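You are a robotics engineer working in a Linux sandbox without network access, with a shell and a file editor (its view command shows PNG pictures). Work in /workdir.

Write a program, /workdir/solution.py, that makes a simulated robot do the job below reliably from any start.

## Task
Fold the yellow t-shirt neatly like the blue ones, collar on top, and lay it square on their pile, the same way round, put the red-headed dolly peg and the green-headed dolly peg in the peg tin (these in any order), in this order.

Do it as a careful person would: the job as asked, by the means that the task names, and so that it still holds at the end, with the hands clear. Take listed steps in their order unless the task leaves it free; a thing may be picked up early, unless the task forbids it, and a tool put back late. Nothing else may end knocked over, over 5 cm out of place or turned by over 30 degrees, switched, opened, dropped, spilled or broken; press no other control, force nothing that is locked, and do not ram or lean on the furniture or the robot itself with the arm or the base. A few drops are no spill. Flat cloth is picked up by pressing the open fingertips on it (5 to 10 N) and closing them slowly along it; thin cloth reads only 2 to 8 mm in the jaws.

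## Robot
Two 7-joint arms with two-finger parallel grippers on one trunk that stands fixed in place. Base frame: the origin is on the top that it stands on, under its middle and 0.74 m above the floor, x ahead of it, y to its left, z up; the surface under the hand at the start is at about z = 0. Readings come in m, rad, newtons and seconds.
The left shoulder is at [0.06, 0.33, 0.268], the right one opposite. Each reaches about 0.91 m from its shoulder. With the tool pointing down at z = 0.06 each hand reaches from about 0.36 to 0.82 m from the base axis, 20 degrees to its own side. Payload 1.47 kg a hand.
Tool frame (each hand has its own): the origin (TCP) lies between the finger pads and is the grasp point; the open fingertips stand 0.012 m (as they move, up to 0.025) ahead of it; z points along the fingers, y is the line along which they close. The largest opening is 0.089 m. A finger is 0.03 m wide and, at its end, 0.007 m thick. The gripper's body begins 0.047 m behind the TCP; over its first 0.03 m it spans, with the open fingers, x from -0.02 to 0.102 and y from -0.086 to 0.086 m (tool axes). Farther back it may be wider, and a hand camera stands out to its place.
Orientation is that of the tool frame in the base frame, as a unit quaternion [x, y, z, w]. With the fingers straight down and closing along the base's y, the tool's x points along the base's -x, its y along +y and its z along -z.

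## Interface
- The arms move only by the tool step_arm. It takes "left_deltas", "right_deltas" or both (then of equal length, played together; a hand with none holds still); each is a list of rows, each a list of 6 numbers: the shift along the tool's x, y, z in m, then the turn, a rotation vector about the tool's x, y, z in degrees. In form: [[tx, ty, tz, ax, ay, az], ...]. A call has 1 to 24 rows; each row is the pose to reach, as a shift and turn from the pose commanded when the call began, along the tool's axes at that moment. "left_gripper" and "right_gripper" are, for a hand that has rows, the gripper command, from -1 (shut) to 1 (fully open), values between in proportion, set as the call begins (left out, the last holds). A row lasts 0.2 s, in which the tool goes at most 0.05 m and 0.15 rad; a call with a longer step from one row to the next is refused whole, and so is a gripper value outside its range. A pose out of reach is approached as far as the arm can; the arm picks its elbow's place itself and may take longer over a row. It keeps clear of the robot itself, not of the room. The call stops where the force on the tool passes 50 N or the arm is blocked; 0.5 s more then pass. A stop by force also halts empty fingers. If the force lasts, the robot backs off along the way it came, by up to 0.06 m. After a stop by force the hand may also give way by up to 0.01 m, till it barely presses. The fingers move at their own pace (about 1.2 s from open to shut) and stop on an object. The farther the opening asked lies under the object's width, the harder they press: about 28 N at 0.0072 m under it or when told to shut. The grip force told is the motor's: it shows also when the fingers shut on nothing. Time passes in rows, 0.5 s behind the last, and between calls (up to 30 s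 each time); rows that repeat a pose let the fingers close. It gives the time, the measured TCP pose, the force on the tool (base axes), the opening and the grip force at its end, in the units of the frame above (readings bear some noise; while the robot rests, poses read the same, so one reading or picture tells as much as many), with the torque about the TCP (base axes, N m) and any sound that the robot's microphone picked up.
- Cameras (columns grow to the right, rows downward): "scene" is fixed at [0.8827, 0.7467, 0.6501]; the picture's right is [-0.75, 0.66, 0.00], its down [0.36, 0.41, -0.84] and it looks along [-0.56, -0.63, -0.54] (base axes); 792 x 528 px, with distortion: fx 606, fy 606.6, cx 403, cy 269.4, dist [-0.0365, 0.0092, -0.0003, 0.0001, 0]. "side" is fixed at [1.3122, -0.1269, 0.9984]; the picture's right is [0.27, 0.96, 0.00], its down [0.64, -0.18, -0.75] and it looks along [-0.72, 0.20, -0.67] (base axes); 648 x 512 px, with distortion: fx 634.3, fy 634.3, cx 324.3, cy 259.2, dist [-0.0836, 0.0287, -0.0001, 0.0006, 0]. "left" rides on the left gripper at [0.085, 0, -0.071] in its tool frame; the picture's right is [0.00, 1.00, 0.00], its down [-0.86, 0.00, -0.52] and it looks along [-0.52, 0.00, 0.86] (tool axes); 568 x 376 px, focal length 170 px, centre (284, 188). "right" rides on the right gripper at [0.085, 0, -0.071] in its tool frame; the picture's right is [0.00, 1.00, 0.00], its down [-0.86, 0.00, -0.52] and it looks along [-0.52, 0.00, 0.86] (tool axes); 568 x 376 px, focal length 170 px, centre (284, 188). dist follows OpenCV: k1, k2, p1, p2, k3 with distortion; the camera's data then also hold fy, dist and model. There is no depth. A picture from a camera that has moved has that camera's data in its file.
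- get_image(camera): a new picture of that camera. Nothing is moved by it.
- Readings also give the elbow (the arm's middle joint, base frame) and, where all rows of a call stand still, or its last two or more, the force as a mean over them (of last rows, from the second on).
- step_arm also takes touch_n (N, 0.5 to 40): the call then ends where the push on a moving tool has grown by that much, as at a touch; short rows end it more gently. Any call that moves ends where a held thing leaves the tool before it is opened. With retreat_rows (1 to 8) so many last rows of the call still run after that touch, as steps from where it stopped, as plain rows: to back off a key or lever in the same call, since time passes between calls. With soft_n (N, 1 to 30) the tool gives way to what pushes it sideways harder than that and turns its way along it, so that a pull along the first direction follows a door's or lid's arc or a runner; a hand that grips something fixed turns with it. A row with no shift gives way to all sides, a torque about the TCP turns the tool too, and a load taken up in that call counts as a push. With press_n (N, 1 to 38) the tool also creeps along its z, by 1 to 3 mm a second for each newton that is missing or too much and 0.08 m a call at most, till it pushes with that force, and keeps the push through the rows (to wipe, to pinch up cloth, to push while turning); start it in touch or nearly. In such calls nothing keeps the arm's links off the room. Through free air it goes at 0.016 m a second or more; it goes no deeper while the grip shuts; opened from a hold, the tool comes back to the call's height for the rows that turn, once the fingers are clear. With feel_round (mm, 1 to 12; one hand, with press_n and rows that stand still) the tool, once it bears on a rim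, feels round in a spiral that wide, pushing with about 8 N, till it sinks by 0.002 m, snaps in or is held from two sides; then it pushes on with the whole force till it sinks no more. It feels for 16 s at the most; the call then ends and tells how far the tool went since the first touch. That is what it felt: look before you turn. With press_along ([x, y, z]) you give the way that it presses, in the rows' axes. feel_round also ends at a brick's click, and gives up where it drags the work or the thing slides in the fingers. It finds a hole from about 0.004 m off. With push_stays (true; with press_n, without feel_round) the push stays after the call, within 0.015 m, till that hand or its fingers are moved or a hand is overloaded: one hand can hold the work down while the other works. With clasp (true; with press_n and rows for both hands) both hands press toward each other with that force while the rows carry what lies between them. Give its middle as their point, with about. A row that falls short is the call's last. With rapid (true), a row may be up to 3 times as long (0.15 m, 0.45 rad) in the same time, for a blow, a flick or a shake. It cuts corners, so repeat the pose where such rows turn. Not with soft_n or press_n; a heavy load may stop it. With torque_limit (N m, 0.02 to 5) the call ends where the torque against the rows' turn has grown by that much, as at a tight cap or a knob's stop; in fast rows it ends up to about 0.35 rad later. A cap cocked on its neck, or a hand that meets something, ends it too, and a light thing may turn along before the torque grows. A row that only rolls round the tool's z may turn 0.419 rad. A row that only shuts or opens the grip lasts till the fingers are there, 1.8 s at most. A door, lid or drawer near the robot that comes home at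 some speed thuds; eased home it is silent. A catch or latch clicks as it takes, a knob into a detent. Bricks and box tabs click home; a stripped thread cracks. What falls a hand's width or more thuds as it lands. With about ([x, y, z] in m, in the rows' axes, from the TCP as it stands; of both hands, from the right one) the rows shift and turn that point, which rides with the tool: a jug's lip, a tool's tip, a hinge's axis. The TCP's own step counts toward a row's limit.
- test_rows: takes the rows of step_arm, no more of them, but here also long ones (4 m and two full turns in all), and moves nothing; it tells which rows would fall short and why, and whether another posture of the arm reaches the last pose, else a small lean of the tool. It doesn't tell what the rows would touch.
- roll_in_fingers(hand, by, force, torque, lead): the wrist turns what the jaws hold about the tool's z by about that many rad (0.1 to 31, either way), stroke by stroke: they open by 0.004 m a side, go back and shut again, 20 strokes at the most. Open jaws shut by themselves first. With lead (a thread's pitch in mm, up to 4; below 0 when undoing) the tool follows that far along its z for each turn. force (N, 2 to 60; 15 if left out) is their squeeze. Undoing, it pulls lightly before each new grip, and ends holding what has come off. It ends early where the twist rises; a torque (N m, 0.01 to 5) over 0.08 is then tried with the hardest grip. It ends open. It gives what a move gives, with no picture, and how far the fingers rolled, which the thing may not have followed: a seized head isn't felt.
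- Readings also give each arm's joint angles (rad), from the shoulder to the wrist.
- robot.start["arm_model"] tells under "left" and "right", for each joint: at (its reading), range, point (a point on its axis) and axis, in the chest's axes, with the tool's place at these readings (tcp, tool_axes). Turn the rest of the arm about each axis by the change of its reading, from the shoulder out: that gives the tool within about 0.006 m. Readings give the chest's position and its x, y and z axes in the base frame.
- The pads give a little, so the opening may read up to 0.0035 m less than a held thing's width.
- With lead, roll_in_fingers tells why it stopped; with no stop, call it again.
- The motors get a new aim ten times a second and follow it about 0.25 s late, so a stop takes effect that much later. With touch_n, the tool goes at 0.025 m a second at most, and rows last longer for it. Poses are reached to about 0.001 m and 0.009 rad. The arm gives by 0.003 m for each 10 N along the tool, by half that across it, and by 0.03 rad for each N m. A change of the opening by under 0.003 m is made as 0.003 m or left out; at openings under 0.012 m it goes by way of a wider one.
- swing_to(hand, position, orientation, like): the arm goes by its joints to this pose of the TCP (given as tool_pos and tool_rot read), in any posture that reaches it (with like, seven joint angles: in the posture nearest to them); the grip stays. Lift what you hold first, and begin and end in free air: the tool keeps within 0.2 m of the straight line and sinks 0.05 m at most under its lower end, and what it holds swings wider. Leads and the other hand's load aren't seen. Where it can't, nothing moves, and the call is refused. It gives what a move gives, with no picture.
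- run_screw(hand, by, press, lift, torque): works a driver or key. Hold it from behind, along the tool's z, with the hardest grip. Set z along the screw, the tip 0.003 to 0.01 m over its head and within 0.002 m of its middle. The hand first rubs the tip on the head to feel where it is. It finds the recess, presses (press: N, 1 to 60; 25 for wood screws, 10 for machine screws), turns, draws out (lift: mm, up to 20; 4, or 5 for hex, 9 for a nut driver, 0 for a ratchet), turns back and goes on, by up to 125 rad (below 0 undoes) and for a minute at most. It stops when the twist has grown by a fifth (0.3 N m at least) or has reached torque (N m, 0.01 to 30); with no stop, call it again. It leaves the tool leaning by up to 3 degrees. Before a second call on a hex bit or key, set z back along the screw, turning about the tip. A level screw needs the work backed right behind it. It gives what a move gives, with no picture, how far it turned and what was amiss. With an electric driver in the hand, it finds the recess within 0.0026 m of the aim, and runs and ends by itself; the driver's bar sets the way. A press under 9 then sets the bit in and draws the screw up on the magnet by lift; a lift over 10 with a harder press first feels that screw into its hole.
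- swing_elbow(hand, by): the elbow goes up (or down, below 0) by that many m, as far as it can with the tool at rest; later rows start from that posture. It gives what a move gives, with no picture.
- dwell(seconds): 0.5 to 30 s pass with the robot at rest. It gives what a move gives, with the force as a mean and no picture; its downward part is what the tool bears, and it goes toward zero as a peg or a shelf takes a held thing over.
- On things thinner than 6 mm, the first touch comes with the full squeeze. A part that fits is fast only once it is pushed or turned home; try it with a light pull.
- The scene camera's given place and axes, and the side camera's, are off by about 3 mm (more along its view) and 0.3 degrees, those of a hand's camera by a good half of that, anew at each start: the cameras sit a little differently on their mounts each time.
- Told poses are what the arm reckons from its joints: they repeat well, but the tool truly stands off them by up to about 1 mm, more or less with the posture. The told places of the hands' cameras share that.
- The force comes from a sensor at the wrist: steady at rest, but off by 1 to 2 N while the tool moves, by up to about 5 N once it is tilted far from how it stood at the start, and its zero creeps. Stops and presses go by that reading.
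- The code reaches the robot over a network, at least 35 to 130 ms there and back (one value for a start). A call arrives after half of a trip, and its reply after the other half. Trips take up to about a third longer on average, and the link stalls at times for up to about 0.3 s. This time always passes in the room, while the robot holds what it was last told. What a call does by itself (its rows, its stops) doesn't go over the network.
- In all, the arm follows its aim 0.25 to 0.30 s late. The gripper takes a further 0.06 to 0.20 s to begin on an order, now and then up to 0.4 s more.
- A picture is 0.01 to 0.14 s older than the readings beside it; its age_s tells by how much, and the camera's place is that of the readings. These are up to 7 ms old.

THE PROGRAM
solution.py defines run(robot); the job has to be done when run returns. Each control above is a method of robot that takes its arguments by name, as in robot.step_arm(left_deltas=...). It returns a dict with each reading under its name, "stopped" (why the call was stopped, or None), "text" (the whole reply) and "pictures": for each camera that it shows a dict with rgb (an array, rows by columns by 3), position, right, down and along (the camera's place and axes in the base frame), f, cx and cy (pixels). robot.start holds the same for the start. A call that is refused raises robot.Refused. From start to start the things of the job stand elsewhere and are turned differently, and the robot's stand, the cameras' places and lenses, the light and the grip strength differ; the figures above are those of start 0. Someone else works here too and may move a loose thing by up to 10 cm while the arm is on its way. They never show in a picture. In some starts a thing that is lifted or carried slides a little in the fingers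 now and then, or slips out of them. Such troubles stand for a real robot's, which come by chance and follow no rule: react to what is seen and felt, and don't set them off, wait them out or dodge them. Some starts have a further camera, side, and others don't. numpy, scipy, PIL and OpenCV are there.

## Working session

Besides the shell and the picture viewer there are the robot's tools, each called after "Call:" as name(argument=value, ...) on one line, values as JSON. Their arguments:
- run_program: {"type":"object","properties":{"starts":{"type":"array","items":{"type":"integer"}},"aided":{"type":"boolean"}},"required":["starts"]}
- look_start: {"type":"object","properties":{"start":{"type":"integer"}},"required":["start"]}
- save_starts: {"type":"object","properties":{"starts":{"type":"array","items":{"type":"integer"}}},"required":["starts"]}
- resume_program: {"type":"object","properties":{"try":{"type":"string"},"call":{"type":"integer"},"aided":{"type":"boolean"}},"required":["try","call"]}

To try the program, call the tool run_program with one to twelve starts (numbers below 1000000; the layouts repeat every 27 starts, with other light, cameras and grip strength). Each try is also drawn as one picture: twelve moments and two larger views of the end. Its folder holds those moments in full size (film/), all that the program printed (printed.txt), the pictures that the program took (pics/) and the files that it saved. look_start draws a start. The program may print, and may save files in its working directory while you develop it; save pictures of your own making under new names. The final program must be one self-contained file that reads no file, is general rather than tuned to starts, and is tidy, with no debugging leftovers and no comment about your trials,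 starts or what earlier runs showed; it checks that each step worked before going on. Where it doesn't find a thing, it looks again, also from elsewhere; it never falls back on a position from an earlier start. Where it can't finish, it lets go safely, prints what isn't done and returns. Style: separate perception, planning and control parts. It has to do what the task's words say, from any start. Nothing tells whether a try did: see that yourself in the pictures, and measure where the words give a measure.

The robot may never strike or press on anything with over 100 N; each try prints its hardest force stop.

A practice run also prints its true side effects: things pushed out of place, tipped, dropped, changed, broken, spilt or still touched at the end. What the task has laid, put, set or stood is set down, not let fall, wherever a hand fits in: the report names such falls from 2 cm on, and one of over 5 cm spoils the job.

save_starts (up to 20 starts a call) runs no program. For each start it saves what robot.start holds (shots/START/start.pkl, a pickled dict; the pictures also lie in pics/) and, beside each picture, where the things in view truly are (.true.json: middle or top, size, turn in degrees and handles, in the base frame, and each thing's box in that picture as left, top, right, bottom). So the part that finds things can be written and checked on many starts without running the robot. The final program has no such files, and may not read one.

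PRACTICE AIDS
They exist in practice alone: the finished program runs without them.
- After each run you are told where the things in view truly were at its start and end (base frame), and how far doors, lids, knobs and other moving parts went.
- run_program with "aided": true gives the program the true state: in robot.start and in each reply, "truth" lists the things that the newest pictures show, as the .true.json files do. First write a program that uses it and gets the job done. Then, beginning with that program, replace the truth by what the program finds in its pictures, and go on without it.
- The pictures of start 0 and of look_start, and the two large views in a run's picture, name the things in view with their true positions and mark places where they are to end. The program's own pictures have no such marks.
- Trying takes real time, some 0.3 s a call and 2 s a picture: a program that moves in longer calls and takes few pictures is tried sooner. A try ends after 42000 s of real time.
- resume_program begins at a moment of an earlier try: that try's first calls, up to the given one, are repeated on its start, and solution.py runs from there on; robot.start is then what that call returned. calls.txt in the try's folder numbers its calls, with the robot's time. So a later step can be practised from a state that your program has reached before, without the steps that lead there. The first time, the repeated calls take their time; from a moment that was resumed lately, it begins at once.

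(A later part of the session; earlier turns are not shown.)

```bash
cd /workdir && cat src/1_geometry.py src/2_perception.py
```

```text
"""Fold the yellow t-shirt, lay it on the pile of blue ones, then put both dolly pegs in the tin.

The shirt is stretched out by its sleeves, laid flat on its front by its hem, folded in from both
sides and then in half, and turned and carried to the pile with both hands.

Lengths are metres in the base frame, angles are degrees. A pose is the array
[x, y, z, yaw, lean_x, lean_y]: the tool turned by yaw about the vertical and then tipped from
straight down, so that its fingers point along the lean. The fingers close across the yaw, and the
hand's camera sits on the side opposite to it.
"""
from dataclasses import dataclass

import cv2
import numpy as np
from scipy import ndimage, stats
from scipy.spatial.transform import Rotation

HANDS = ('left', 'right')
SHOULDER = {'left': np.array([0.06, 0.33, 0.268]), 'right': np.array([0.06, -0.33, 0.268])}
AHEAD = np.array([1.0, 0.0])
FULL_OPENING = 0.089
FINGERTIP = 0.025  # how far the nearly shut fingertips stand ahead of the tool's origin

SHIRT_LENGTH, SHIRT_WIDTH, COLLAR_WIDTH = 0.437, 0.32, 0.104
PRINT_TO_COLLAR = 0.158
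FOLD_LOSS = 0.027  # the length of cloth that goes into the round of a thick fold
PILE_TOP, PILE_AREA = 0.05, 0.041
TIN_LENGTH, TIN_WIDTH, TIN_RIM, TIN_FLOOR = 0.125, 0.085, 0.053, 0.012
PEG_LENGTH, PEG_WIDTH, PEG_HEIGHT = 0.09, 0.016, 0.016
PEG_COLOURS = ('red', 'green')


class Trouble(Exception):
    """A step did not work out."""


# ======================================================================================= geometry

def unit(vector):
    return np.asarray(vector, float) / np.linalg.norm(vector)


def heading(vector):
    return float(np.degrees(np.arctan2(vector[1], vector[0])))


def direction(angle):
    return np.array([np.cos(np.radians(angle)), np.sin(np.radians(angle))])


def left_of(vector):
    return np.array([-vector[1], vector[0]])


def near_angle(angle, reference, period=360):
    """The equivalent of an angle that lies nearest to the reference."""
    return reference + (angle - reference + period / 2) % period - period / 2


@dataclass
class Box:
    """A level rectangle; its length runs along the axis."""
    centre: np.ndarray
    axis: np.ndarray
    length: float
    width: float

    def at(self, along, across=0.0):
        return self.centre + along * self.axis + across * left_of(self.axis)

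    def local(self, points):
        return (points - self.centre) @ np.array([self.axis, left_of(self.axis)]).T

    def distance(self, points):
        """Distance from the outline, negative inside."""
        beyond = np.abs(self.local(points)) - [self.length / 2, self.width / 2]
        return np.linalg.norm(np.maximum(beyond, 0), axis=-1) + np.minimum(beyond.max(axis=-1), 0)


def pose(xy, z, yaw, lean=(0, 0)):
    return np.array([xy[0], xy[1], z, yaw, lean[0], lean[1]], float)


def shifted(start, xy=(0, 0), z=0.0):
    return start + pose(xy, z, 0)


def lean_rotation(lean):
    return Rotation.from_rotvec([lean[1], -lean[0], 0], degrees=True)


def orientation(tool):
    fingers_down = Rotation.from_euler('y', 180, degrees=True)
    return lean_rotation(tool[4:]) * Rotation.from_euler('z', tool[3], degrees=True) * fingers_down


def bearing(hand, xy):
    return heading(xy[:2] - SHOULDER[hand][:2])


# ===================================================================================== perception

class TopView:
    """A hand camera's picture laid onto a level plane.

    red and blue are log ratios to green, light is log green. All three are taken relative to the
    table top in the same picture, which cancels exposure and colour cast.
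    """

    def __init__(self, picture, height, around=None, radius=0.15, cell=0.002):
        low, high = ((0.0, -0.65), (0.85, 0.8)) if around is None else (around - radius, around + radius)
        self.cell = cell
        self.points = np.dstack(np.meshgrid(np.arange(low[0], high[0], cell),
                                            np.arange(low[1], high[1], cell), indexing='ij'))
        rays = np.dstack([self.points, np.full(self.points.shape[:2], height)]) - picture['position']
        depth = np.maximum(rays @ picture['along'], 1e-6)
        column = (picture['f'] * (rays @ picture['right']) / depth + picture['cx']).astype('f4')
        row = (picture['f'] * (rays @ picture['down']) / depth + picture['cy']).astype('f4')
        rows, columns = picture['rgb'].shape[:2]
        self.seen = (column >= 0) & (column <= columns - 1) & (row >= 0) & (row <= rows - 1)
        colours = cv2.remap(self._relative_colours(picture['rgb']), column, row, cv2.INTER_LINEAR)
        self.red, self.blue, self.light = np.moveaxis(colours, -1, 0)

    @staticmethod
    def _relative_colours(rgb):
        red, green, blue = np.moveaxis(np.log(cv2.GaussianBlur(rgb.astype('f4'), (0, 0), 0.7) + 4), -1, 0)
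        colours = np.dstack([red - green, blue - green, green])
        sample = colours[::3, ::3].reshape(-1, 3)
        table = sample[(sample[:, 0] < -0.15) & (sample[:, 1] < 0.06) & (sample[:, 1] > -0.3)]
        if len(table) < 100:
            raise Trouble('the table top is not in view')
        return colours - np.median(table, axis=0)

    def bare_table(self):
        return self.seen & (np.abs(self.red) < 0.19) & (np.abs(self.blue) < 0.16)

    def plain_ground(self):
        """1 where there is neither wood nor wicker, yellow cloth or floor."""
        return (self.seen & (self.red - self.blue < 0.5)).astype(float)

    def sample(self, layer, points):
        index = (points - self.points[0, 0]) / self.cell
        return ndimage.map_coordinates(layer, np.moveaxis(index, -1, 0), order=1)


def opened(mask, size):
    return cv2.morphologyEx(mask.astype('u1'), cv2.MORPH_OPEN, np.ones((size, size), 'u1')) > 0


def grown(mask, size):
    return cv2.dilate(mask.astype('u1'), np.ones((size, size), 'u1')) > 0


def blobs(view, mask, smallest, largest=np.inf):
    """The connected parts of a mask within a range of areas, largest first."""
    _, labels, sizes, _ = cv2.connectedComponentsWithStats(mask.astype('u1'))
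    areas = sizes[1:, cv2.CC_STAT_AREA] * view.cell ** 2
    return [labels == index + 1 for index in np.argsort(-areas) if smallest <= areas[index] <= largest]


def extent(points, origin, way, half_width=0.012):
    """How far the points reach from the origin in a narrow lane along the given way."""
    along, across = Box(origin, way, 0, 0).local(points).T
    lane = along[np.abs(across) < half_width]
    return float(np.percentile(lane, 99.5)) if len(lane) else 0.0


def fit_edge(points, origin, way, span):
    """The distance from the origin of the edge that faces the given way, and the angle it is turned by."""
    lanes = np.linspace(-span / 2, span / 2, 9)
    reach = [extent(points, origin + lane * left_of(way), way, span / 16) for lane in lanes]
    slope, offset = stats.siegelslopes(reach, lanes)
    return offset, -np.degrees(np.arctan(slope))


def fit_box(points, axis, spread=30):
    """The rectangle that the points fill, spurs left out; its axis is within the spread of the given one."""
    sample = points[::max(1, len(points) // 3000) | 1]

    def box_at(angle):
        frame = Box(np.zeros(2), direction(angle), 0, 0)
        low, high = np.percentile(frame.local(sample), [1.5, 98.5], axis=0)
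        return Box(frame.at(*(low + high) / 2), frame.axis, *(high - low) / 0.97)

    boxes = (box_at(heading(axis) + turn) for turn in np.arange(-spread, spread + 1, 3))
    box = min(boxes, key=lambda box: box.length * box.width)
    turns = [fit_edge(points, box.centre, side * left_of(box.axis), 0.7 * box.length)[1] for side in (1, -1)]
    return box_at(heading(box.axis) + np.clip(np.mean(turns), -6, 6))


def extreme(points, way):
    reach = points @ way
    return points[reach > reach.max() - 0.002].mean(axis=0)


@dataclass
class Cloth:
    """The yellow shirt's footprint, and the middle of the print on its front if that shows."""
    points: np.ndarray
    area: float
    print_at: np.ndarray


def cloth_mask(view):
    """The largest patch of yellow, with its creases and its print. Wood and wicker are redder."""
    yellow = opened((view.blue < np.minimum(-0.33, -0.78 * view.red)) & (view.red > 0.2), 3)
    patches = blobs(view, ~opened(~yellow, 5), 0.005)
    return ndimage.binary_fill_holes(patches[0]) if patches else np.zeros_like(view.seen)


def find_cloth(picture, height):
    view = TopView(picture, height)
    mask = cloth_mask(view)
    if not mask.any():
        return None
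    prints = blobs(view, mask & (view.red > 0.9), 0.001)
    return Cloth(view.points[mask], mask.sum() * view.cell ** 2, view.points[prints[0]].mean(axis=0) if prints else None)


def corner_at(cloth, tip):
    """A corner of the footprint and the way that it points."""
    corner = cloth.points[np.linalg.norm(cloth.points - tip, axis=1) < 0.028]
    return tip, unit(tip - corner.mean(axis=0))


def find_tips(cloth):
    """The two corners of a heap that lie farthest apart, the right or near one first."""
    hull = cv2.convexHull(cloth.points.astype('f4'))[:, 0].astype(float)
    spans = np.linalg.norm(hull[:, None] - hull[None], axis=-1)
    ends = hull[list(np.unravel_index(spans.argmax(), spans.shape))]
    return [corner_at(cloth, tip) for tip in sorted(ends, key=sum)]


def find_hem(cloth):
    """The straight edge far from the robot, as a box of no length that faces outward, or None."""
    far = cloth.points[cloth.points[:, 0] > cloth.points[:, 0].max() - 0.1]
    left, right = extreme(far, direction(45)), extreme(far, direction(-45))
    width = np.linalg.norm(left - right)
    if not 0.14 < width < SHIRT_WIDTH + 0.03:
        return None
    middle, outward = (left + right) / 2, -left_of(left - right) / width
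    bulge, turn = fit_edge(cloth.points, middle - 0.05 * outward, outward, 0.8 * width)
    if abs(bulge - 0.05) > 0.02 or abs(turn) > 10 or abs(heading(outward)) > 25:
        return None
    return Box(middle, outward, 0, width)


def find_body(cloth):
    """The shirt at full length on its front, as a box along its middle from collar to hem, or None."""
    hem = find_hem(cloth)
    if hem is None or cloth.print_at is not None:
        return None
    offset, turn = fit_edge(cloth.points, hem.at(-0.05), hem.axis, 0.8 * hem.width)
    hem = Box(hem.at(offset - 0.05), direction(heading(hem.axis) + turn), 0, hem.width)
    local = hem.local(cloth.points)
    top = local[local[:, 0] < local[:, 0].min() + 0.04]
    collar = np.array([top[:, 0].min(), top[:, 1].mean()])
    halves = [top[side * (top[:, 1] - collar[1]) > 0.015] for side in (1, -1)]
    if all(len(half) for half in halves):
        left, right = (extreme(half, -AHEAD) for half in halves)
        if abs(left[1] - right[1] - COLLAR_WIDTH) < 0.025:
            collar = (left + right) / 2
    if abs(collar[0] + SHIRT_LENGTH) > 0.035:
        return None
    return Box(hem.at(collar[0] / 2, collar[1]), hem.axis, -collar[0], hem.width)


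def side_reach(cloth, body, side):
    """How far the cloth reaches out from the body's middle line, at several places from shoulder to hem."""
    places = np.linspace(0.05 - body.length / 2, body.length / 2 - 0.02, 14)
    return np.array([extent(cloth.points, body.at(along), side * left_of(body.axis)) for along in places])


def off_centre(cloth, body, along):
    """How far the middle of the cloth lies to the left of the body's middle line at a place along it."""
    left, right = (extent(cloth.points, body.at(along), side * left_of(body.axis), 0.02) for side in (1, -1))
    return (left - right) / 2


def find_packet(cloth):
    """The folded shirt, front up, its axis running from the collar to the fold, or None."""
    if cloth.print_at is None:
        return None
    box = fit_box(cloth.points, cloth.print_at - cloth.points.mean(axis=0))
    if not (0.17 < box.length < 0.28 and 0.15 < box.width < 0.24 and cloth.area > 0.85 * box.length * box.width):
        return None
    fold, _ = fit_edge(cloth.points, box.centre, box.axis, 0.75 * box.width)
    collar = np.mean([extent(cloth.points, box.at(0, side * COLLAR_WIDTH / 2), -box.axis, 0.02) for side in (1, -1)])
    return Box(box.at((fold - collar) / 2), box.axis, fold + collar, box.width)


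def find_room(picture):
    """The x of the table's far edge, and points of what stands on the table besides the shirt."""
    view = TopView(picture, 0.0)
    x, y = np.moveaxis(view.points, -1, 0)
    clear = opened(view.bare_table(), 3) | grown(cloth_mask(view), 9)
    end = x[:, 0][(clear & (np.abs(y) < 0.2)).sum(axis=1) * view.cell > 0.15].max()
    taken = opened(view.seen & ~clear, 4) & (x > 0.18) & (x < end - 0.012)
    return end + 0.012, view.points[taken & grown(~taken, 3)]


def find_free_table(picture):
    """Points on the bare table, with their distances from everything else."""
    view = TopView(picture, 0.0, cell=0.004)
    free = ~opened(~view.bare_table(), 2)
    return view.points[free], ndimage.distance_transform_edt(free)[free] * view.cell


def find_pile(picture):
    """The top blue shirt, its axis running from the collar to the fold."""
    view = TopView(picture, PILE_TOP - 0.01)
    blue = opened((view.blue - view.red > 0.25) & (view.blue > 0.1), 5)
    for mask in blobs(view, blue, 0.75 * PILE_AREA, 1.4 * PILE_AREA):
        points = view.points[ndimage.binary_fill_holes(mask)]
        box = fit_box(points, AHEAD, 45)
        if box.width > box.length:
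            box = fit_box(points, left_of(box.axis), 3)
        if len(points) * view.cell ** 2 < 0.85 * box.length * box.width or box.length > 1.5 * box.width:
            continue
        along = box.local(points)[:, 0]
        if (along > along.max() - 0.018).sum() < (along < along.min() + 0.018).sum():
            box.axis, along = -box.axis, -along
        # The thin collar points and the rounded sides read a little small.
        collar, fold = along.min() - 0.008, np.percentile(along, 99.7) + 0.002
        return Box(box.at((collar + fold) / 2), box.axis, fold - collar, box.width + 0.007)
    return None


def tin_silhouette(tin, camera):
    """What the tin covers in the plane of its rim, the outer walls that face the camera included."""
    half, nadir = np.array([tin.length, tin.width]) / 2, tin.local(camera[:2])
    shrink = (camera[2] - TIN_RIM) / (camera[2] - TIN_FLOOR)
    low = np.minimum(-half, nadir - (half + nadir) * shrink)
    high = np.maximum(half, nadir + (half - nadir) * shrink)
    return Box(tin.at(*(low + high) / 2), tin.axis, *(high - low))


def find_tin(picture, earlier=None):
    """The tin, found by its pale outline round a warm-coloured floor; only about as it stood earlier, if given."""
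    view = TopView(picture, TIN_RIM, earlier and earlier.centre, radius=0.2, cell=0.003)
    pale = np.clip(2 - np.abs(view.red - 0.33) / 0.13, 0, 1) * np.clip(2 - np.abs(view.blue - 0.05) / 0.13, 0, 1)
    shine = (pale * np.clip(view.light + 0.9, 0, 1.6)).astype('f4')
    warm = (np.clip((view.red - view.blue - 0.14) / 0.1, 0, 1) * (view.blue > -0.3) * (view.red < 0.7)).astype('f4')
    offsets = np.dstack(np.meshgrid(*[np.arange(-31, 32) * view.cell] * 2, indexing='ij'))

    def match(guess, angle):
        outline = tin_silhouette(Box(guess, direction(angle), TIN_LENGTH, TIN_WIDTH), picture['position'])
        depth = outline.distance(guess + offsets)
        rim, outside, inside = (np.exp(-((depth - at) / 0.0025) ** 2) for at in (-0.003, 0.004, -0.025))
        scores = (cv2.filter2D(shine, -1, (rim / rim.sum() - outside / outside.sum()).astype('f4'))
                  * cv2.filter2D(warm, -1, (inside / inside.sum()).astype('f4')))
        return scores.max(), angle, view.points[np.unravel_index(scores.argmax(), scores.shape)]

    if earlier is None:
        _, angle, centre = max(match(np.asarray(picture['position'][:2]), angle) for angle in range(0, 180, 12))
    else:
        angle, centre = heading(earlier.axis), earlier.centre
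    score, angle, centre = max(match(centre, angle + step) for step in range(-6, 7, 2))
    return Box(centre, direction(angle), TIN_LENGTH, TIN_WIDTH) if score > 0.15 else None


def find_heads(view, colour):
    """The places of small balls of a peg head's colour that have plain ground round them."""
    mask = view.red > 0.8 if colour == 'red' else (view.red < -0.1) & (view.red + view.blue < -0.22)
    _, _, sizes, middles = cv2.connectedComponentsWithStats(mask.astype('u1'))
    areas = sizes[:, cv2.CC_STAT_AREA] * view.cell ** 2
    heads = view.points[0, 0] + middles[(areas > 3e-5) & (areas < 6e-4), ::-1] * view.cell
    ring = 0.018 * direction(np.arange(0, 360, 20)).T
    return heads[view.sample(view.plain_ground(), heads[:, None] + ring).mean(axis=1) > 0.5]


def find_peg(picture, colour, near=None):
    """The peg with a head of this colour: a wooden bar on plain ground. Its axis points to the head."""
    view = TopView(picture, PEG_HEIGHT, near, radius=0.16, cell=0.002 if near is None else 0.001)
    wood = np.clip((view.red - view.blue - 0.3) / 0.2, 0, 1) * (view.blue > -0.38) * (view.red < 0.8)
    ground = view.plain_ground()
    angles = np.radians(np.arange(0, 360, 3))[:, None, None]
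    back = np.linspace(0.012, 0.074, 14)[:, None]

    def share(layer, head, *sides):
        x = head[0] - back * np.cos(angles) - np.array(sides) * np.sin(angles)
        y = head[1] - back * np.sin(angles) + np.array(sides) * np.cos(angles)
        return view.sample(layer, np.stack([x, y], axis=-1)).mean(axis=(1, 2))

    best, found = 0.3, None
    for head in find_heads(view, colour):
        scores = share(wood, head, -0.005, 0, 0.005) * share(ground, head, -0.018) * share(ground, head, 0.018)
        if scores.max() > best:
            best, axis = scores.max(), direction(np.degrees(angles.flat[scores.argmax()]))
            found = Box(head - (PEG_LENGTH - PEG_WIDTH) / 2 * axis, axis, PEG_LENGTH, PEG_WIDTH)
    if found is None:
        return None
    body = view.points[(wood > 0.5) & (found.distance(view.points) < 0.007)]
    slope, offset = np.polyfit(*found.local(body).T, 1)
    return Box(found.at(0, offset), unit(found.at(1, slope) - found.at(0, 0)), PEG_LENGTH, PEG_WIDTH)


def heads_in_tin(picture, tin):
    """Where the heads of the pegs in the tin lie, by colour. They look paler in the light that its walls reflect."""
    view = TopView(picture, TIN_FLOOR + PEG_WIDTH / 2, tin.centre, radius=0.1, cell=0.001)
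    inside = view.seen & (tin.distance(view.points) < 0)
    masks = {'red': (view.red > 0.7) & (view.red + view.blue > 0.65), 'green': (view.red < 0.15) & (view.red + view.blue < 0.02)}
    return {colour: view.points[head].mean(axis=0)
            for colour, mask in masks.items() for head in blobs(view, opened(mask & inside, 4), 4e-5, 4e-4)[:1]}
```

```bash
cd /workdir && cat src/3_planning.py src/4_control.py
```

```text
# ======================================================================================= planning
# Heights here are those of the fingertips. A way maps each hand that moves to its list of poses.

NARROW, MEDIUM, WIDE = 0.03, 0.035, 0.04  # openings for pinching cloth
PEG_OPENING = 0.028
PINCH_HEIGHT = 0.006
PEG_CARRY_HEIGHT = TIN_RIM + 0.022
GRIP_SPAN = 0.14  # between the hands on the shoulders
HEM_INSET = 0.038  # from the hem to the grip that folds a side in
HAND_ROOM = {1: 0.04, -1: 0.09}  # that a pinch needs beside the low things on the left and the basket on the right


def finger_axis(lean):
    tip = np.radians(np.hypot(*lean))
    return np.append(np.radians(lean) * np.sinc(tip / np.pi), -np.cos(tip))


def tips_at(xy, z, yaw, lean=(0, 0)):
    """The pose that puts the fingertips at a place."""
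    return pose(xy, z, yaw, lean) - np.append(FINGERTIP * finger_axis(lean), [0, 0, 0])


def tips_of(tool):
    return tool[:3] + FINGERTIP * finger_axis(tool[4:])


def strain(hand, tool):
    """How far the wrist would lie outside the range that the arm covers well; 0 within it."""
    fingers = finger_axis(tool[4:])
    flange = tool[:3] - 0.247 * fingers - SHOULDER[hand]
    outward = flange * [1, 1, 0]
    span = np.linalg.norm(flange - 0.076 * unit(outward - (outward @ fingers) * fingers))
    return max(span - 0.638, 0.148 - span, 0.165 - np.linalg.norm(outward), 0.0)


def easiest(hand, options):
    """The first of the poses that is within reach, or else the one that is nearest to it."""
    tried = []
    for tool in options:
        tried.append(tool)
        if strain(hand, tool) == 0:
            return tool
    return min(tried, key=lambda tool: strain(hand, tool))


def reaching(hand, xy, z, yaw, lean=(0, 0)):
    """Fingertips at a place, leaned from or toward the shoulder as far as the arm's reach asks for."""
    outward = direction(bearing(hand, xy))
    radial = np.dot(lean, outward)
    sideways = lean - radial * outward
    is_far = np.linalg.norm(xy - SHOULDER[hand][:2]) > 0.45
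    leans = np.arange(radial, 66, 1.5) if is_far else np.arange(radial, -36, -1.5)
    fade = 15 if is_far else np.inf
    return easiest(hand, (tips_at(xy, z, yaw, tip * outward + sideways * max(0, 1 - abs(tip - radial) / fade))
                          for tip in leans))


def pinching(hand, xy, yaw, tip=0, surface=0.0):
    """A pose just over flat cloth. It only tips about the line of closing, so that both fingers bear."""
    tips = sorted(range(-25, 23), key=lambda other: abs(other - tip))
    return easiest(hand, (tips_at(xy, surface + PINCH_HEIGHT + 0.015 * abs(np.sin(np.radians(tip))), yaw,
                                  tip * direction(yaw)) for tip in tips))


def raised(hand, tool, rise):
    """The pose lifted, and drawn in toward the shoulder if it would get out of reach."""
    lifted = shifted(tool, z=rise)
    return shifted(lifted, min(0, strain(hand, tool) - strain(hand, lifted)) * direction(bearing(hand, tool)))


def usable_yaw(hand, xy, yaw):
    """The nearest yaw that keeps the wrist's last joint off its stop."""
    return bearing(hand, xy) + np.clip((yaw - bearing(hand, xy)) % 360, 20, 340)


def overhead(hand, xy, wide=False):
    """A pose from which the hand's camera looks down on a place."""
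    return reaching(hand, xy - 0.03 * AHEAD, 0.335 if wide else 0.25, 180, (15 if wide else 22, 0))


def aside(hand, others):
    """A waiting pose that leaves the other hand room for its poses."""
    side = 1 if hand == 'left' else -1
    y = side * max([0.05 * side + 0.25] + [side * tool[1] + 0.3 for tool in others])
    return pose((0.35, y), 0.27, 180)


def as_way(moments):
    """Turns a list of simultaneous poses into a way."""
    return {hand: [moment[hand] for moment in moments] for hand in moments[0]}


def room(obstacles, origin, way, half_width=0.05):
    """How far it is from the origin to the first obstacle in a lane along the given way."""
    along, across = Box(origin, way, 0, 0).local(obstacles).T
    return along[(along > 0) & (np.abs(across) < half_width)].min(initial=0.4)


def plan_hem_place(table_end, obstacles):
    """Where the middle of the hem goes so that the flat shirt is clear of things and well within reach."""
    def merit(hem):
        body = Box(hem - SHIRT_LENGTH / 2 * AHEAD, AHEAD, SHIRT_LENGTH, SHIRT_WIDTH)
        sleeves = Box(hem - [0.31, 0.012], AHEAD, 0.17, 0.455)  # with room for the hand on the basket's side
        clearance = min(body.distance(obstacles).min(initial=0.032) - 0.012, sleeves.distance(obstacles).min(initial=0.02))
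        grips = [pinching('right', hem - [0.335, 0.185], 180), pinching('left', hem - [HEM_INSET, 0.15], 180)]
        cramp = sum(strain(hand, grip) + 0.0005 * np.hypot(*grip[4:]) for hand, grip in zip(HANDS[::-1], grips))
        return (clearance - cramp - max(0.0, hem[0] + 0.04 - table_end) - 0.05 * abs(hem[1] + 0.04)
                - 0.1 * abs(hem[0] - 0.545))

    return max((np.array([x, y]) for x in (0.52, 0.53, 0.545, 0.56) for y in np.arange(-0.12, 0.041, 0.01)), key=merit)


def plan_stretch_lane(hem, obstacles):
    """The y along which the shirt is first laid down. It tends to hang a little left of the hands."""
    left, right = (room(obstacles, hem - 0.08 * AHEAD, side * left_of(AHEAD), 0.13) for side in (1, -1))
    beside_hand = room(obstacles, np.array([0.29, hem[1]]), -left_of(AHEAD), 0.09)
    return max(hem[1] + (left - right) / 2 - 0.02, hem[1] - beside_hand + 0.245, -0.1)


def plan_sleeve_grip(hand, tip, outward):
    """A pinch on a corner that sticks out of the heap, and the pose from which the hand slides in."""
    depth, turn, run_up = (0.038, 180, 0.05) if hand == 'left' else (0.022, -90, 0.005)
    xy = tip - depth * outward
    grip = pinching(hand, xy, usable_yaw(hand, xy, heading(outward) + turn))
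    return grip, shifted(grip, run_up * outward, 0.014)


def is_cramped(grip, obstacles):
    """Whether the right hand lacks the room for a grip, so near to its shoulder, the trunk or the basket."""
    return (strain('right', grip) > 0 or np.linalg.norm(grip[:2]) < 0.15
            or np.linalg.norm(obstacles - grip[:2], axis=1).min(initial=1) < 0.085)


def side_by_side(x, y, z, span, yaws=(180, 180), lean=(0, 0)):
    return {hand: reaching(hand, np.array([x, y + side * span / 2]), z, yaw, lean)
            for hand, side, yaw in zip(HANDS, (1, -1), yaws)}


def plan_lay_by_sleeves(y, span, table_end, yaws):
    """Lowers the hanging shirt toward the robot, so that it lands on its front with the hem far."""
    back = max(0.0, 0.53 - table_end)
    profile = ((0.585, 0.305, 15, 0), (0.535, 0.245, 10, 0), (0.33, 0.075, 0, 0), (0.24, 0.045, 0, 0.06))
    return as_way([side_by_side(x - back, y, z, span - slack, yaws, (lean, 0)) for x, z, lean, slack in profile])


def plan_hem_grips(hem, obstacles):
    """Grips on both ends of the hem, or as near to them as there is room, and their distances from its middle."""
    middle, grips, reaches = hem.at(-0.017), {}, []
    for hand, side in zip(HANDS, (1, -1)):
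        outward = side * left_of(hem.axis)
        reaches.append(min(hem.width / 2 - NARROW / 2, room(obstacles, middle, outward) - HAND_ROOM[side]))
        grips[hand] = pinching(hand, middle + reaches[-1] * outward, heading(hem.axis) + 180)
    return grips, reaches


def plan_lay_by_hem(hem, span):
    """Lowers the shirt that hangs by its hem away from the robot, so that the collar lands near."""
    profile = ((0.43, 0.405), (0.39, 0.355), (0.09, 0.065), (0.02, 0.01))
    return as_way([side_by_side(hem[0] - back, hem[1], z, span) for back, z in profile])


def turn_over(start, end, low):
    """Share of the way, place and height along which a flap is turned over without being pulled."""
    radius = np.linalg.norm(end - start) / 2
    profile = ((0.2, 0.55, 0.004), (0.5, 0.87, 0.007), (0.8, 0.52, 0.014), (1, 0, 0.02), (1, 0, low))
    return [(share, start + share * (end - start), rise * radius + extra) for share, rise, extra in profile]


def plan_side_fold(cloth, body, side, half_width, table_end, obstacles):
    """Grips on the sleeve and the hem of one side (1 is left), and the way that folds them in."""
    outward = side * left_of(body.axis)
    hem_inset = max(HEM_INSET, body.at(body.length / 2, side * SHIRT_WIDTH / 2)[0] - table_end + 0.03)
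    places = (0.1 - body.length / 2, body.length / 2 - hem_inset)
    grips, way = {}, {}
    for hand, along in zip(HANDS[::side], places):
        middle = body.at(along)
        grip = min(extent(cloth.points, middle, outward) - NARROW / 2 + 0.004,
                   room(obstacles, middle, outward) - HAND_ROOM[side])
        flap = max(grip - NARROW / 2 - half_width, 0.012)
        start, end = middle + grip * outward, middle + (half_width - flap + 0.016) * outward
        grips[hand] = pinching(hand, start, heading(body.axis) + 180)
        way[hand] = [tips_at(xy, z, grips[hand][3], grips[hand][4:]) for _, xy, z in turn_over(start, end, 0.016)]
    return grips, way


def plan_half_fold(cloth, body, length):
    """Grips on both shoulders, and the way that lays them over the hem for a packet of this length."""
    shoulders, hem = (np.clip(off_centre(cloth, body, along), -0.015, 0.015)
                      for along in (0.05 - body.length / 2, body.length / 2 - 0.04))
    lanes = {hand: body.at(0, shoulders + side * GRIP_SPAN / 2) for hand, side in zip(HANDS, (1, -1))}
    depth = np.mean([extent(cloth.points, lane, -body.axis) for lane in lanes.values()]) - MEDIUM / 2 + 0.003
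    tail = body.length / 2 - depth + MEDIUM / 2
    end = (2 * length - body.length / 2 - tail + 0.01) * body.axis + (hem - shoulders) * left_of(body.axis)
    # The jaws lie along the slope of the shoulders; the hands lean alike, to keep clear of each other.
    yaws = {'left': heading(body.axis) + 250, 'right': heading(body.axis) + 110}
    grips = {'right': pinching('right', lanes['right'] - depth * body.axis, yaws['right'], 4)}
    grips['left'] = pinching('left', lanes['left'] - depth * body.axis, yaws['left'],
                             max(4, 2 - grips['right'][4:] @ direction(yaws['right'])))
    way = {}
    for hand, side in zip(HANDS, (1, -1)):
        way[hand] = []
        for share, xy, z in turn_over(lanes[hand] - depth * body.axis, lanes[hand] + end, 0.014):
            yaw = yaws[hand] + 40 * side * share
            tip = (1 - share) * grips[hand][4:] @ direction(yaws[hand]) + 6 * share
            way[hand].append(reaching(hand, xy, z, yaw, tip * direction(yaw) - 15 * max(0, 2 * share - 1) * body.axis))
    return grips, way


def plan_spin(packet, goal):
    """A press on the middle of the packet, and the way that slides it to the goal and turns it there."""
    turn = near_angle(heading(goal.axis) - heading(packet.axis), 0)
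    yaw = near_angle(heading(packet.axis) + turn / 2, bearing('right', packet.centre) + 180, 180) - turn / 2
    way = [tips_at(goal.centre, 0.0, yaw + share * turn) for share in (0.15, 0.6, 1)]
    return tips_at(packet.centre, 0.0, yaw), way


class Carry:
    """Takes the packet by its open end with both hands, lets it hang, and lays it on the pile."""

    HIGH = 0.285
    # The hanging packet slants away from the robot, so its fold lands ahead of the hands.
    LAY = ((0.05, 1.3), (0.1, 0.95), (0.22, 0.73), (0.62, 0.5), (0.93, 0.18), (1, 0.09))

    def __init__(self, cloth, packet, pile):
        self.packet, self.pile = packet, Box(pile.at(0, -0.004), pile.axis, 0, 0)
        self.top = (packet.at(packet.length / 2) - cloth.print_at) @ packet.axis + PRINT_TO_COLLAR
        under = SHIRT_LENGTH - FOLD_LOSS - self.top
        # One fingertip bears well inside the hem that is hidden underneath, the other near the shoulder's edge.
        self.hang = min(under - 0.036, self.top - 0.02 - WIDE)
        self.opening = min(self.top - 0.02 - self.hang, 0.06)

    @staticmethod
    def places(box, along):
        """For each hand its place, yaw and tip. They lean apart, the one whose camera faces the other more so."""
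        return [(hand, box.at(along, side * GRIP_SPAN / 2), heading(box.axis) + 270, tip)
                for hand, side, tip in zip(HANDS, (1, -1), (12, -21))]

    def pair(self, box, along, z):
        """Both hands over a place, or as much short of it as the arms' reach asks for."""
        for short in np.arange(0, 0.1, 0.004):
            poses = {hand: reaching(hand, xy, z, yaw, tip * direction(yaw))
                     for hand, xy, yaw, tip in self.places(box, along - short)}
            if not any(strain(hand, tool) for hand, tool in poses.items()):
                break
        return poses

    def grips(self):
        along = self.packet.length / 2 - self.hang - self.opening / 2
        return {hand: pinching(hand, xy, yaw, tip) for hand, xy, yaw, tip in self.places(self.packet, along)}

    def lift(self):
        return as_way([self.pair(self.packet, self.packet.length / 2 - self.opening / 2 - share * self.hang, z)
                       for share, z in ((0.86, 0.45 * self.hang), (0.45, self.hang), (0.2, self.HIGH))])

    def cross(self):
        start = self.packet.at(self.packet.length / 2 - self.opening / 2 - 0.2 * self.hang)
        end = self.pile.at(self.top / 2 - 0.016)
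        return as_way([self.pair(Box(start + share * (end - start), self.pile.axis, 0, 0), 0, self.HIGH)
                       for share in np.linspace(0, 1, 7)[1:]])

    def lay(self):
        reach = self.hang + self.opening / 2 - 0.014
        return as_way([self.pair(self.pile, self.top / 2 - 0.008 - share * reach, PILE_TOP + rise * (self.hang + 0.015))
                       for share, rise in self.LAY])


def misfit(cloth, packet, pile):
    """How far the packet overhangs the pile and falls short of its edges at the worst, and the shift that centres it."""
    half = np.array([pile.length, pile.width]) / 2
    low, high = np.percentile(pile.local(cloth.points), [0.3, 99.7], axis=0)
    low[0] = min(low[0], pile.local(packet.at(-packet.length / 2))[0] - 0.005)
    beyond = np.append(high - half, -low - half)
    return beyond.max(), -beyond.min(), pile.centre - pile.at(*(low + high) / 2)


def plan_tug(cloth, packet, shift):
    """A pinch on the edge that leads when the packet on the pile is shifted, and the way that pulls it."""
    edges = (packet.axis, -packet.axis, left_of(packet.axis), -left_of(packet.axis))
    outward = max(edges, key=lambda edge: edge @ shift)
    xy = packet.centre + (extent(cloth.points, packet.centre, outward) - NARROW / 2) * outward
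    grip = pinching('left', xy, near_angle(heading(outward) + 90, 135, 180), surface=PILE_TOP + 0.008)
    pull = shift + 0.003 * outward
    return {'left': grip}, {'left': [shifted(grip, z=0.008), shifted(grip, pull, 0.008), shifted(grip, pull, 0.003)]}


def over_peg(peg, z):
    """The left hand across a peg, its camera turned away from the pile."""
    xy = peg.at(0.003)
    return reaching('left', xy, z, near_angle(heading(peg.axis), max(115, bearing('left', xy) + 115), 180))


def crowds_pile(peg, pile):
    """Whether the hand, taking this peg, would brush a shirt that lies on the pile."""
    knuckles = np.array([peg.at(along, across) for along in (-0.018, 0.018) for across in (-0.05, 0, 0.05)])
    return pile.distance(knuckles).min() < 0.006


def plan_peg_rest(free, clearance, hem, pile, tin):
    """A place on the bare table near the tin where a peg is in nobody's way, or None."""
    reach = np.linalg.norm(free - SHOULDER['left'][:2], axis=1)
    good = (clearance > 0.052) & (reach > 0.23) & (reach < 0.62) & (pile.distance(free) > 0.08)
    good &= np.abs(free[:, 1] - hem[1]) > 0.3
    if not good.any():
        return None
    return Box(free[good][tin.distance(free[good]).argmin()], left_of(AHEAD), PEG_LENGTH, PEG_WIDTH)


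def plan_peg_bed(tin, taken, shift):
    """Where a peg goes in the tin: along it, beside the middle, away from a peg that lies there."""
    side = -np.sign(tin.local(taken[0])[1]) if taken else np.sign(left_of(tin.axis) @ (tin.centre - SHOULDER['left'][:2]))
    return Box(tin.at(shift, 0.011 * side), tin.axis, PEG_LENGTH, PEG_WIDTH)


# ======================================================================================== control

class Arms:
    """Moves both arms through poses and reports what they hold."""

    def __init__(self, robot):
        self.robot = robot
        self.state = robot.start

    def pose(self, hand):
        position = np.array(self.state[hand + '_tool_pos'])
        rotation = Rotation.from_quat(self.state[hand + '_tool_rot'])
        fingers = rotation.apply([0, 0, 1])
        lean = direction(heading(fingers)) * np.degrees(np.arccos(np.clip(-fingers[2], -1, 1)))
        yaw = heading((lean_rotation(lean).inv() * rotation).apply([-1, 0, 0]))
        last_joint = np.degrees(self.state[hand + '_joint angles'][6]) * (1 if hand == 'left' else -1)
        return pose(position, position[2], near_angle(yaw, bearing(hand, position) + 180 + last_joint), lean)

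    def width(self, hand):
        return self.state[hand + '_width']

    def push(self, hand):
        return self.state[hand + '_contact_force'][2]

    def holds_cloth(self, hand):
        return 0.001 < self.width(hand) < 0.018

    def holds_peg(self):
        return 0.009 < self.width('left') < 0.022

    def photo(self, hand):
        return self.robot.get_image(camera=hand)['pictures'][hand]

    def _step(self, rows, opening, **options):
        for hand, deltas in rows.items():
            options[hand + '_deltas'] = np.asarray(deltas, float).tolist()
            if opening is not None:
                options[hand + '_gripper'] = 2 * opening / FULL_OPENING - 1
        self.state = self.robot.step_arm(**options)
        return self.state['stopped']

    def _deltas(self, hand, poses):
        """Rows from the commanded pose, which lies below the measured one while the hand presses."""
        start = self.pose(hand)
        if self.push(hand) > 3:
            start[2] -= 0.0004 * self.push(hand)
        back = orientation(start).inv()
        return [np.append(back.apply(tool[:3] - start[:3]), (back * orientation(tool)).as_rotvec(degrees=True))
                for tool in poses]

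    def _rows(self, way, stride, turn):
        """Cuts a way into rows, equally many for all hands. Yaws go round the last joint's stop."""
        legs = {hand: [self.pose(hand)] + [pose(tool, tool[2], near_angle(tool[3], bearing(hand, tool) + 180), tool[4:])
                                           for tool in poses] for hand, poses in way.items()}
        rows = {hand: [] for hand in way}
        count = len(next(iter(way.values())))
        for leg, longest in enumerate(np.broadcast_to(stride, count)):
            moves = {hand: poses[leg + 1] - poses[leg] for hand, poses in legs.items()}
            parts = max(max(np.linalg.norm(move[:3]) / longest, 1.1 * np.radians(np.linalg.norm(move[3:])) / turn)
                        for move in moves.values())
            shares = np.linspace(0, 1, max(1, int(np.ceil(parts))) + 1)[1:]
            for hand, move in moves.items():
                rows[hand] += [legs[hand][leg] + share * move for share in shares]
        return rows

    def move(self, way, stride=0.045, opening=None, **options):
        """Follows a way. Returns True if it ended early at a touch that was asked for."""
        way = {hand: poses if isinstance(poses, list) else [poses] for hand, poses in way.items()}
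        turn = 0.4 if options.get('rapid') else 0.14
        while True:
            rows = self._rows(way, stride, turn)
            stopped = self._step({hand: self._deltas(hand, poses[:24]) for hand, poses in rows.items()},
                                 opening, **options)
            if stopped and 'touch_n' in options:
                return True
            if stopped:
                raise Trouble(stopped)
            # A call also ends at a row that falls short: go on with the rows after it.
            gaps = sum(np.linalg.norm((np.array(poses[:24]) - self.pose(hand)) * [1, 1, 1, 2e-3, 2e-3, 2e-3], axis=1)
                       for hand, poses in rows.items())
            done = len(gaps) if gaps[-1] < 0.012 * len(way) else gaps.argmin() + 2
            way = {hand: poses[done:] for hand, poses in rows.items()}
            stride = np.max(stride)
            if not any(way.values()):
                break
        if gaps[-1] > 0.04:
            raise Trouble('a hand cannot reach its place')
        return False

    def travel(self, way, opening=None):
        self.move(way, 0.11, opening, rapid=True)

    def swing(self, hand, tool):
        """Goes to a pose in the arm's plain elbow-up posture."""
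        side, turn = (1 if hand == 'left' else -1), bearing(hand, tool)
        like = [-side * np.radians(turn), -0.2, 0, 1.7, 0, 1.4, side * np.radians(near_angle(tool[3] - turn - 180, 0))]
        try:
            self.state = self.robot.swing_to(hand=hand, position=tool[:3].tolist(), like=[float(q) for q in like],
                                             orientation=orientation(tool).as_quat().tolist())
        except self.robot.Refused:
            self.move({hand: tool})

    def stay(self, hands, rows, opening=None, **options):
        stopped = self._step({hand: np.zeros((rows, 6)) for hand in hands}, opening, **options)
        if stopped:
            raise Trouble(stopped)

    def press(self, grips, opening, force, run_up=None):
        """Comes down on the given poses and presses the fingertips on what lies there."""
        last = run_up or {hand: shifted(grip, z=0.03) for hand, grip in grips.items()}
        way = {hand: [raised(hand, last[hand], rise) for rise in (0.1, 0.04, 0)] + [grips[hand]] for hand in grips}
        self.move(way, [0.1, 0.06, 0.04, 0.025], opening, rapid=True)
        for _ in range(3):
            self.stay(grips, 3, press_n=force)
            if all(self.push(hand) > force - 3 for hand in grips):
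                return
        raise Trouble('the fingertips found nothing to press on')

    def pinch(self, grips, opening, run_up=None):
        self.press(grips, opening, 7, run_up)
        self.stay(grips, 1, opening=0)
        self.check_cloth(grips)

    def check_cloth(self, hands):
        if not all(self.holds_cloth(hand) for hand in hands):
            raise Trouble('the cloth is not in the jaws')

    def carry_cloth(self, way, stride=0.045, **options):
        self.move(way, stride, **options)
        self.check_cloth(way)

    def release(self, hands, opening, sweep=(0, 0)):
        """Opens, strokes the cloth's end flat along the sweep, and rises."""
        shifts = [(0, 0)] * 3 + [(1 / 3, 0), (2 / 3, 0), (1, 0)] * bool(np.any(sweep)) + [(1, 0.03), (1, 0.06), (1, 0.09)]
        rows = {hand: self._deltas(hand, [raised(hand, shifted(self.pose(hand), np.multiply(sweep, share)), rise)
                                          for share, rise in shifts]) for hand in hands}
        stopped = self._step(rows, opening)
        if stopped:
            raise Trouble(stopped)

    def let_go(self):
        """Sets down whatever is held, opens and rises."""
        holding = [hand for hand in HANDS if 0.001 < self.width(hand) < 0.024]
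        if holding:
            down = {hand: shifted(self.pose(hand), z=0.015 - tips_of(self.pose(hand))[2]) for hand in holding}
            self.move({hand: shifted(tool, z=0.09) for hand, tool in down.items() if self.pose(hand)[2] > tool[2] + 0.09}
                      or {hand: self.pose(hand) for hand in holding})
            self.move(down, touch_n=4)
        self.release([hand for hand in HANDS if hand in holding or self.pose(hand)[2] < 0.15] or HANDS, MEDIUM)
```

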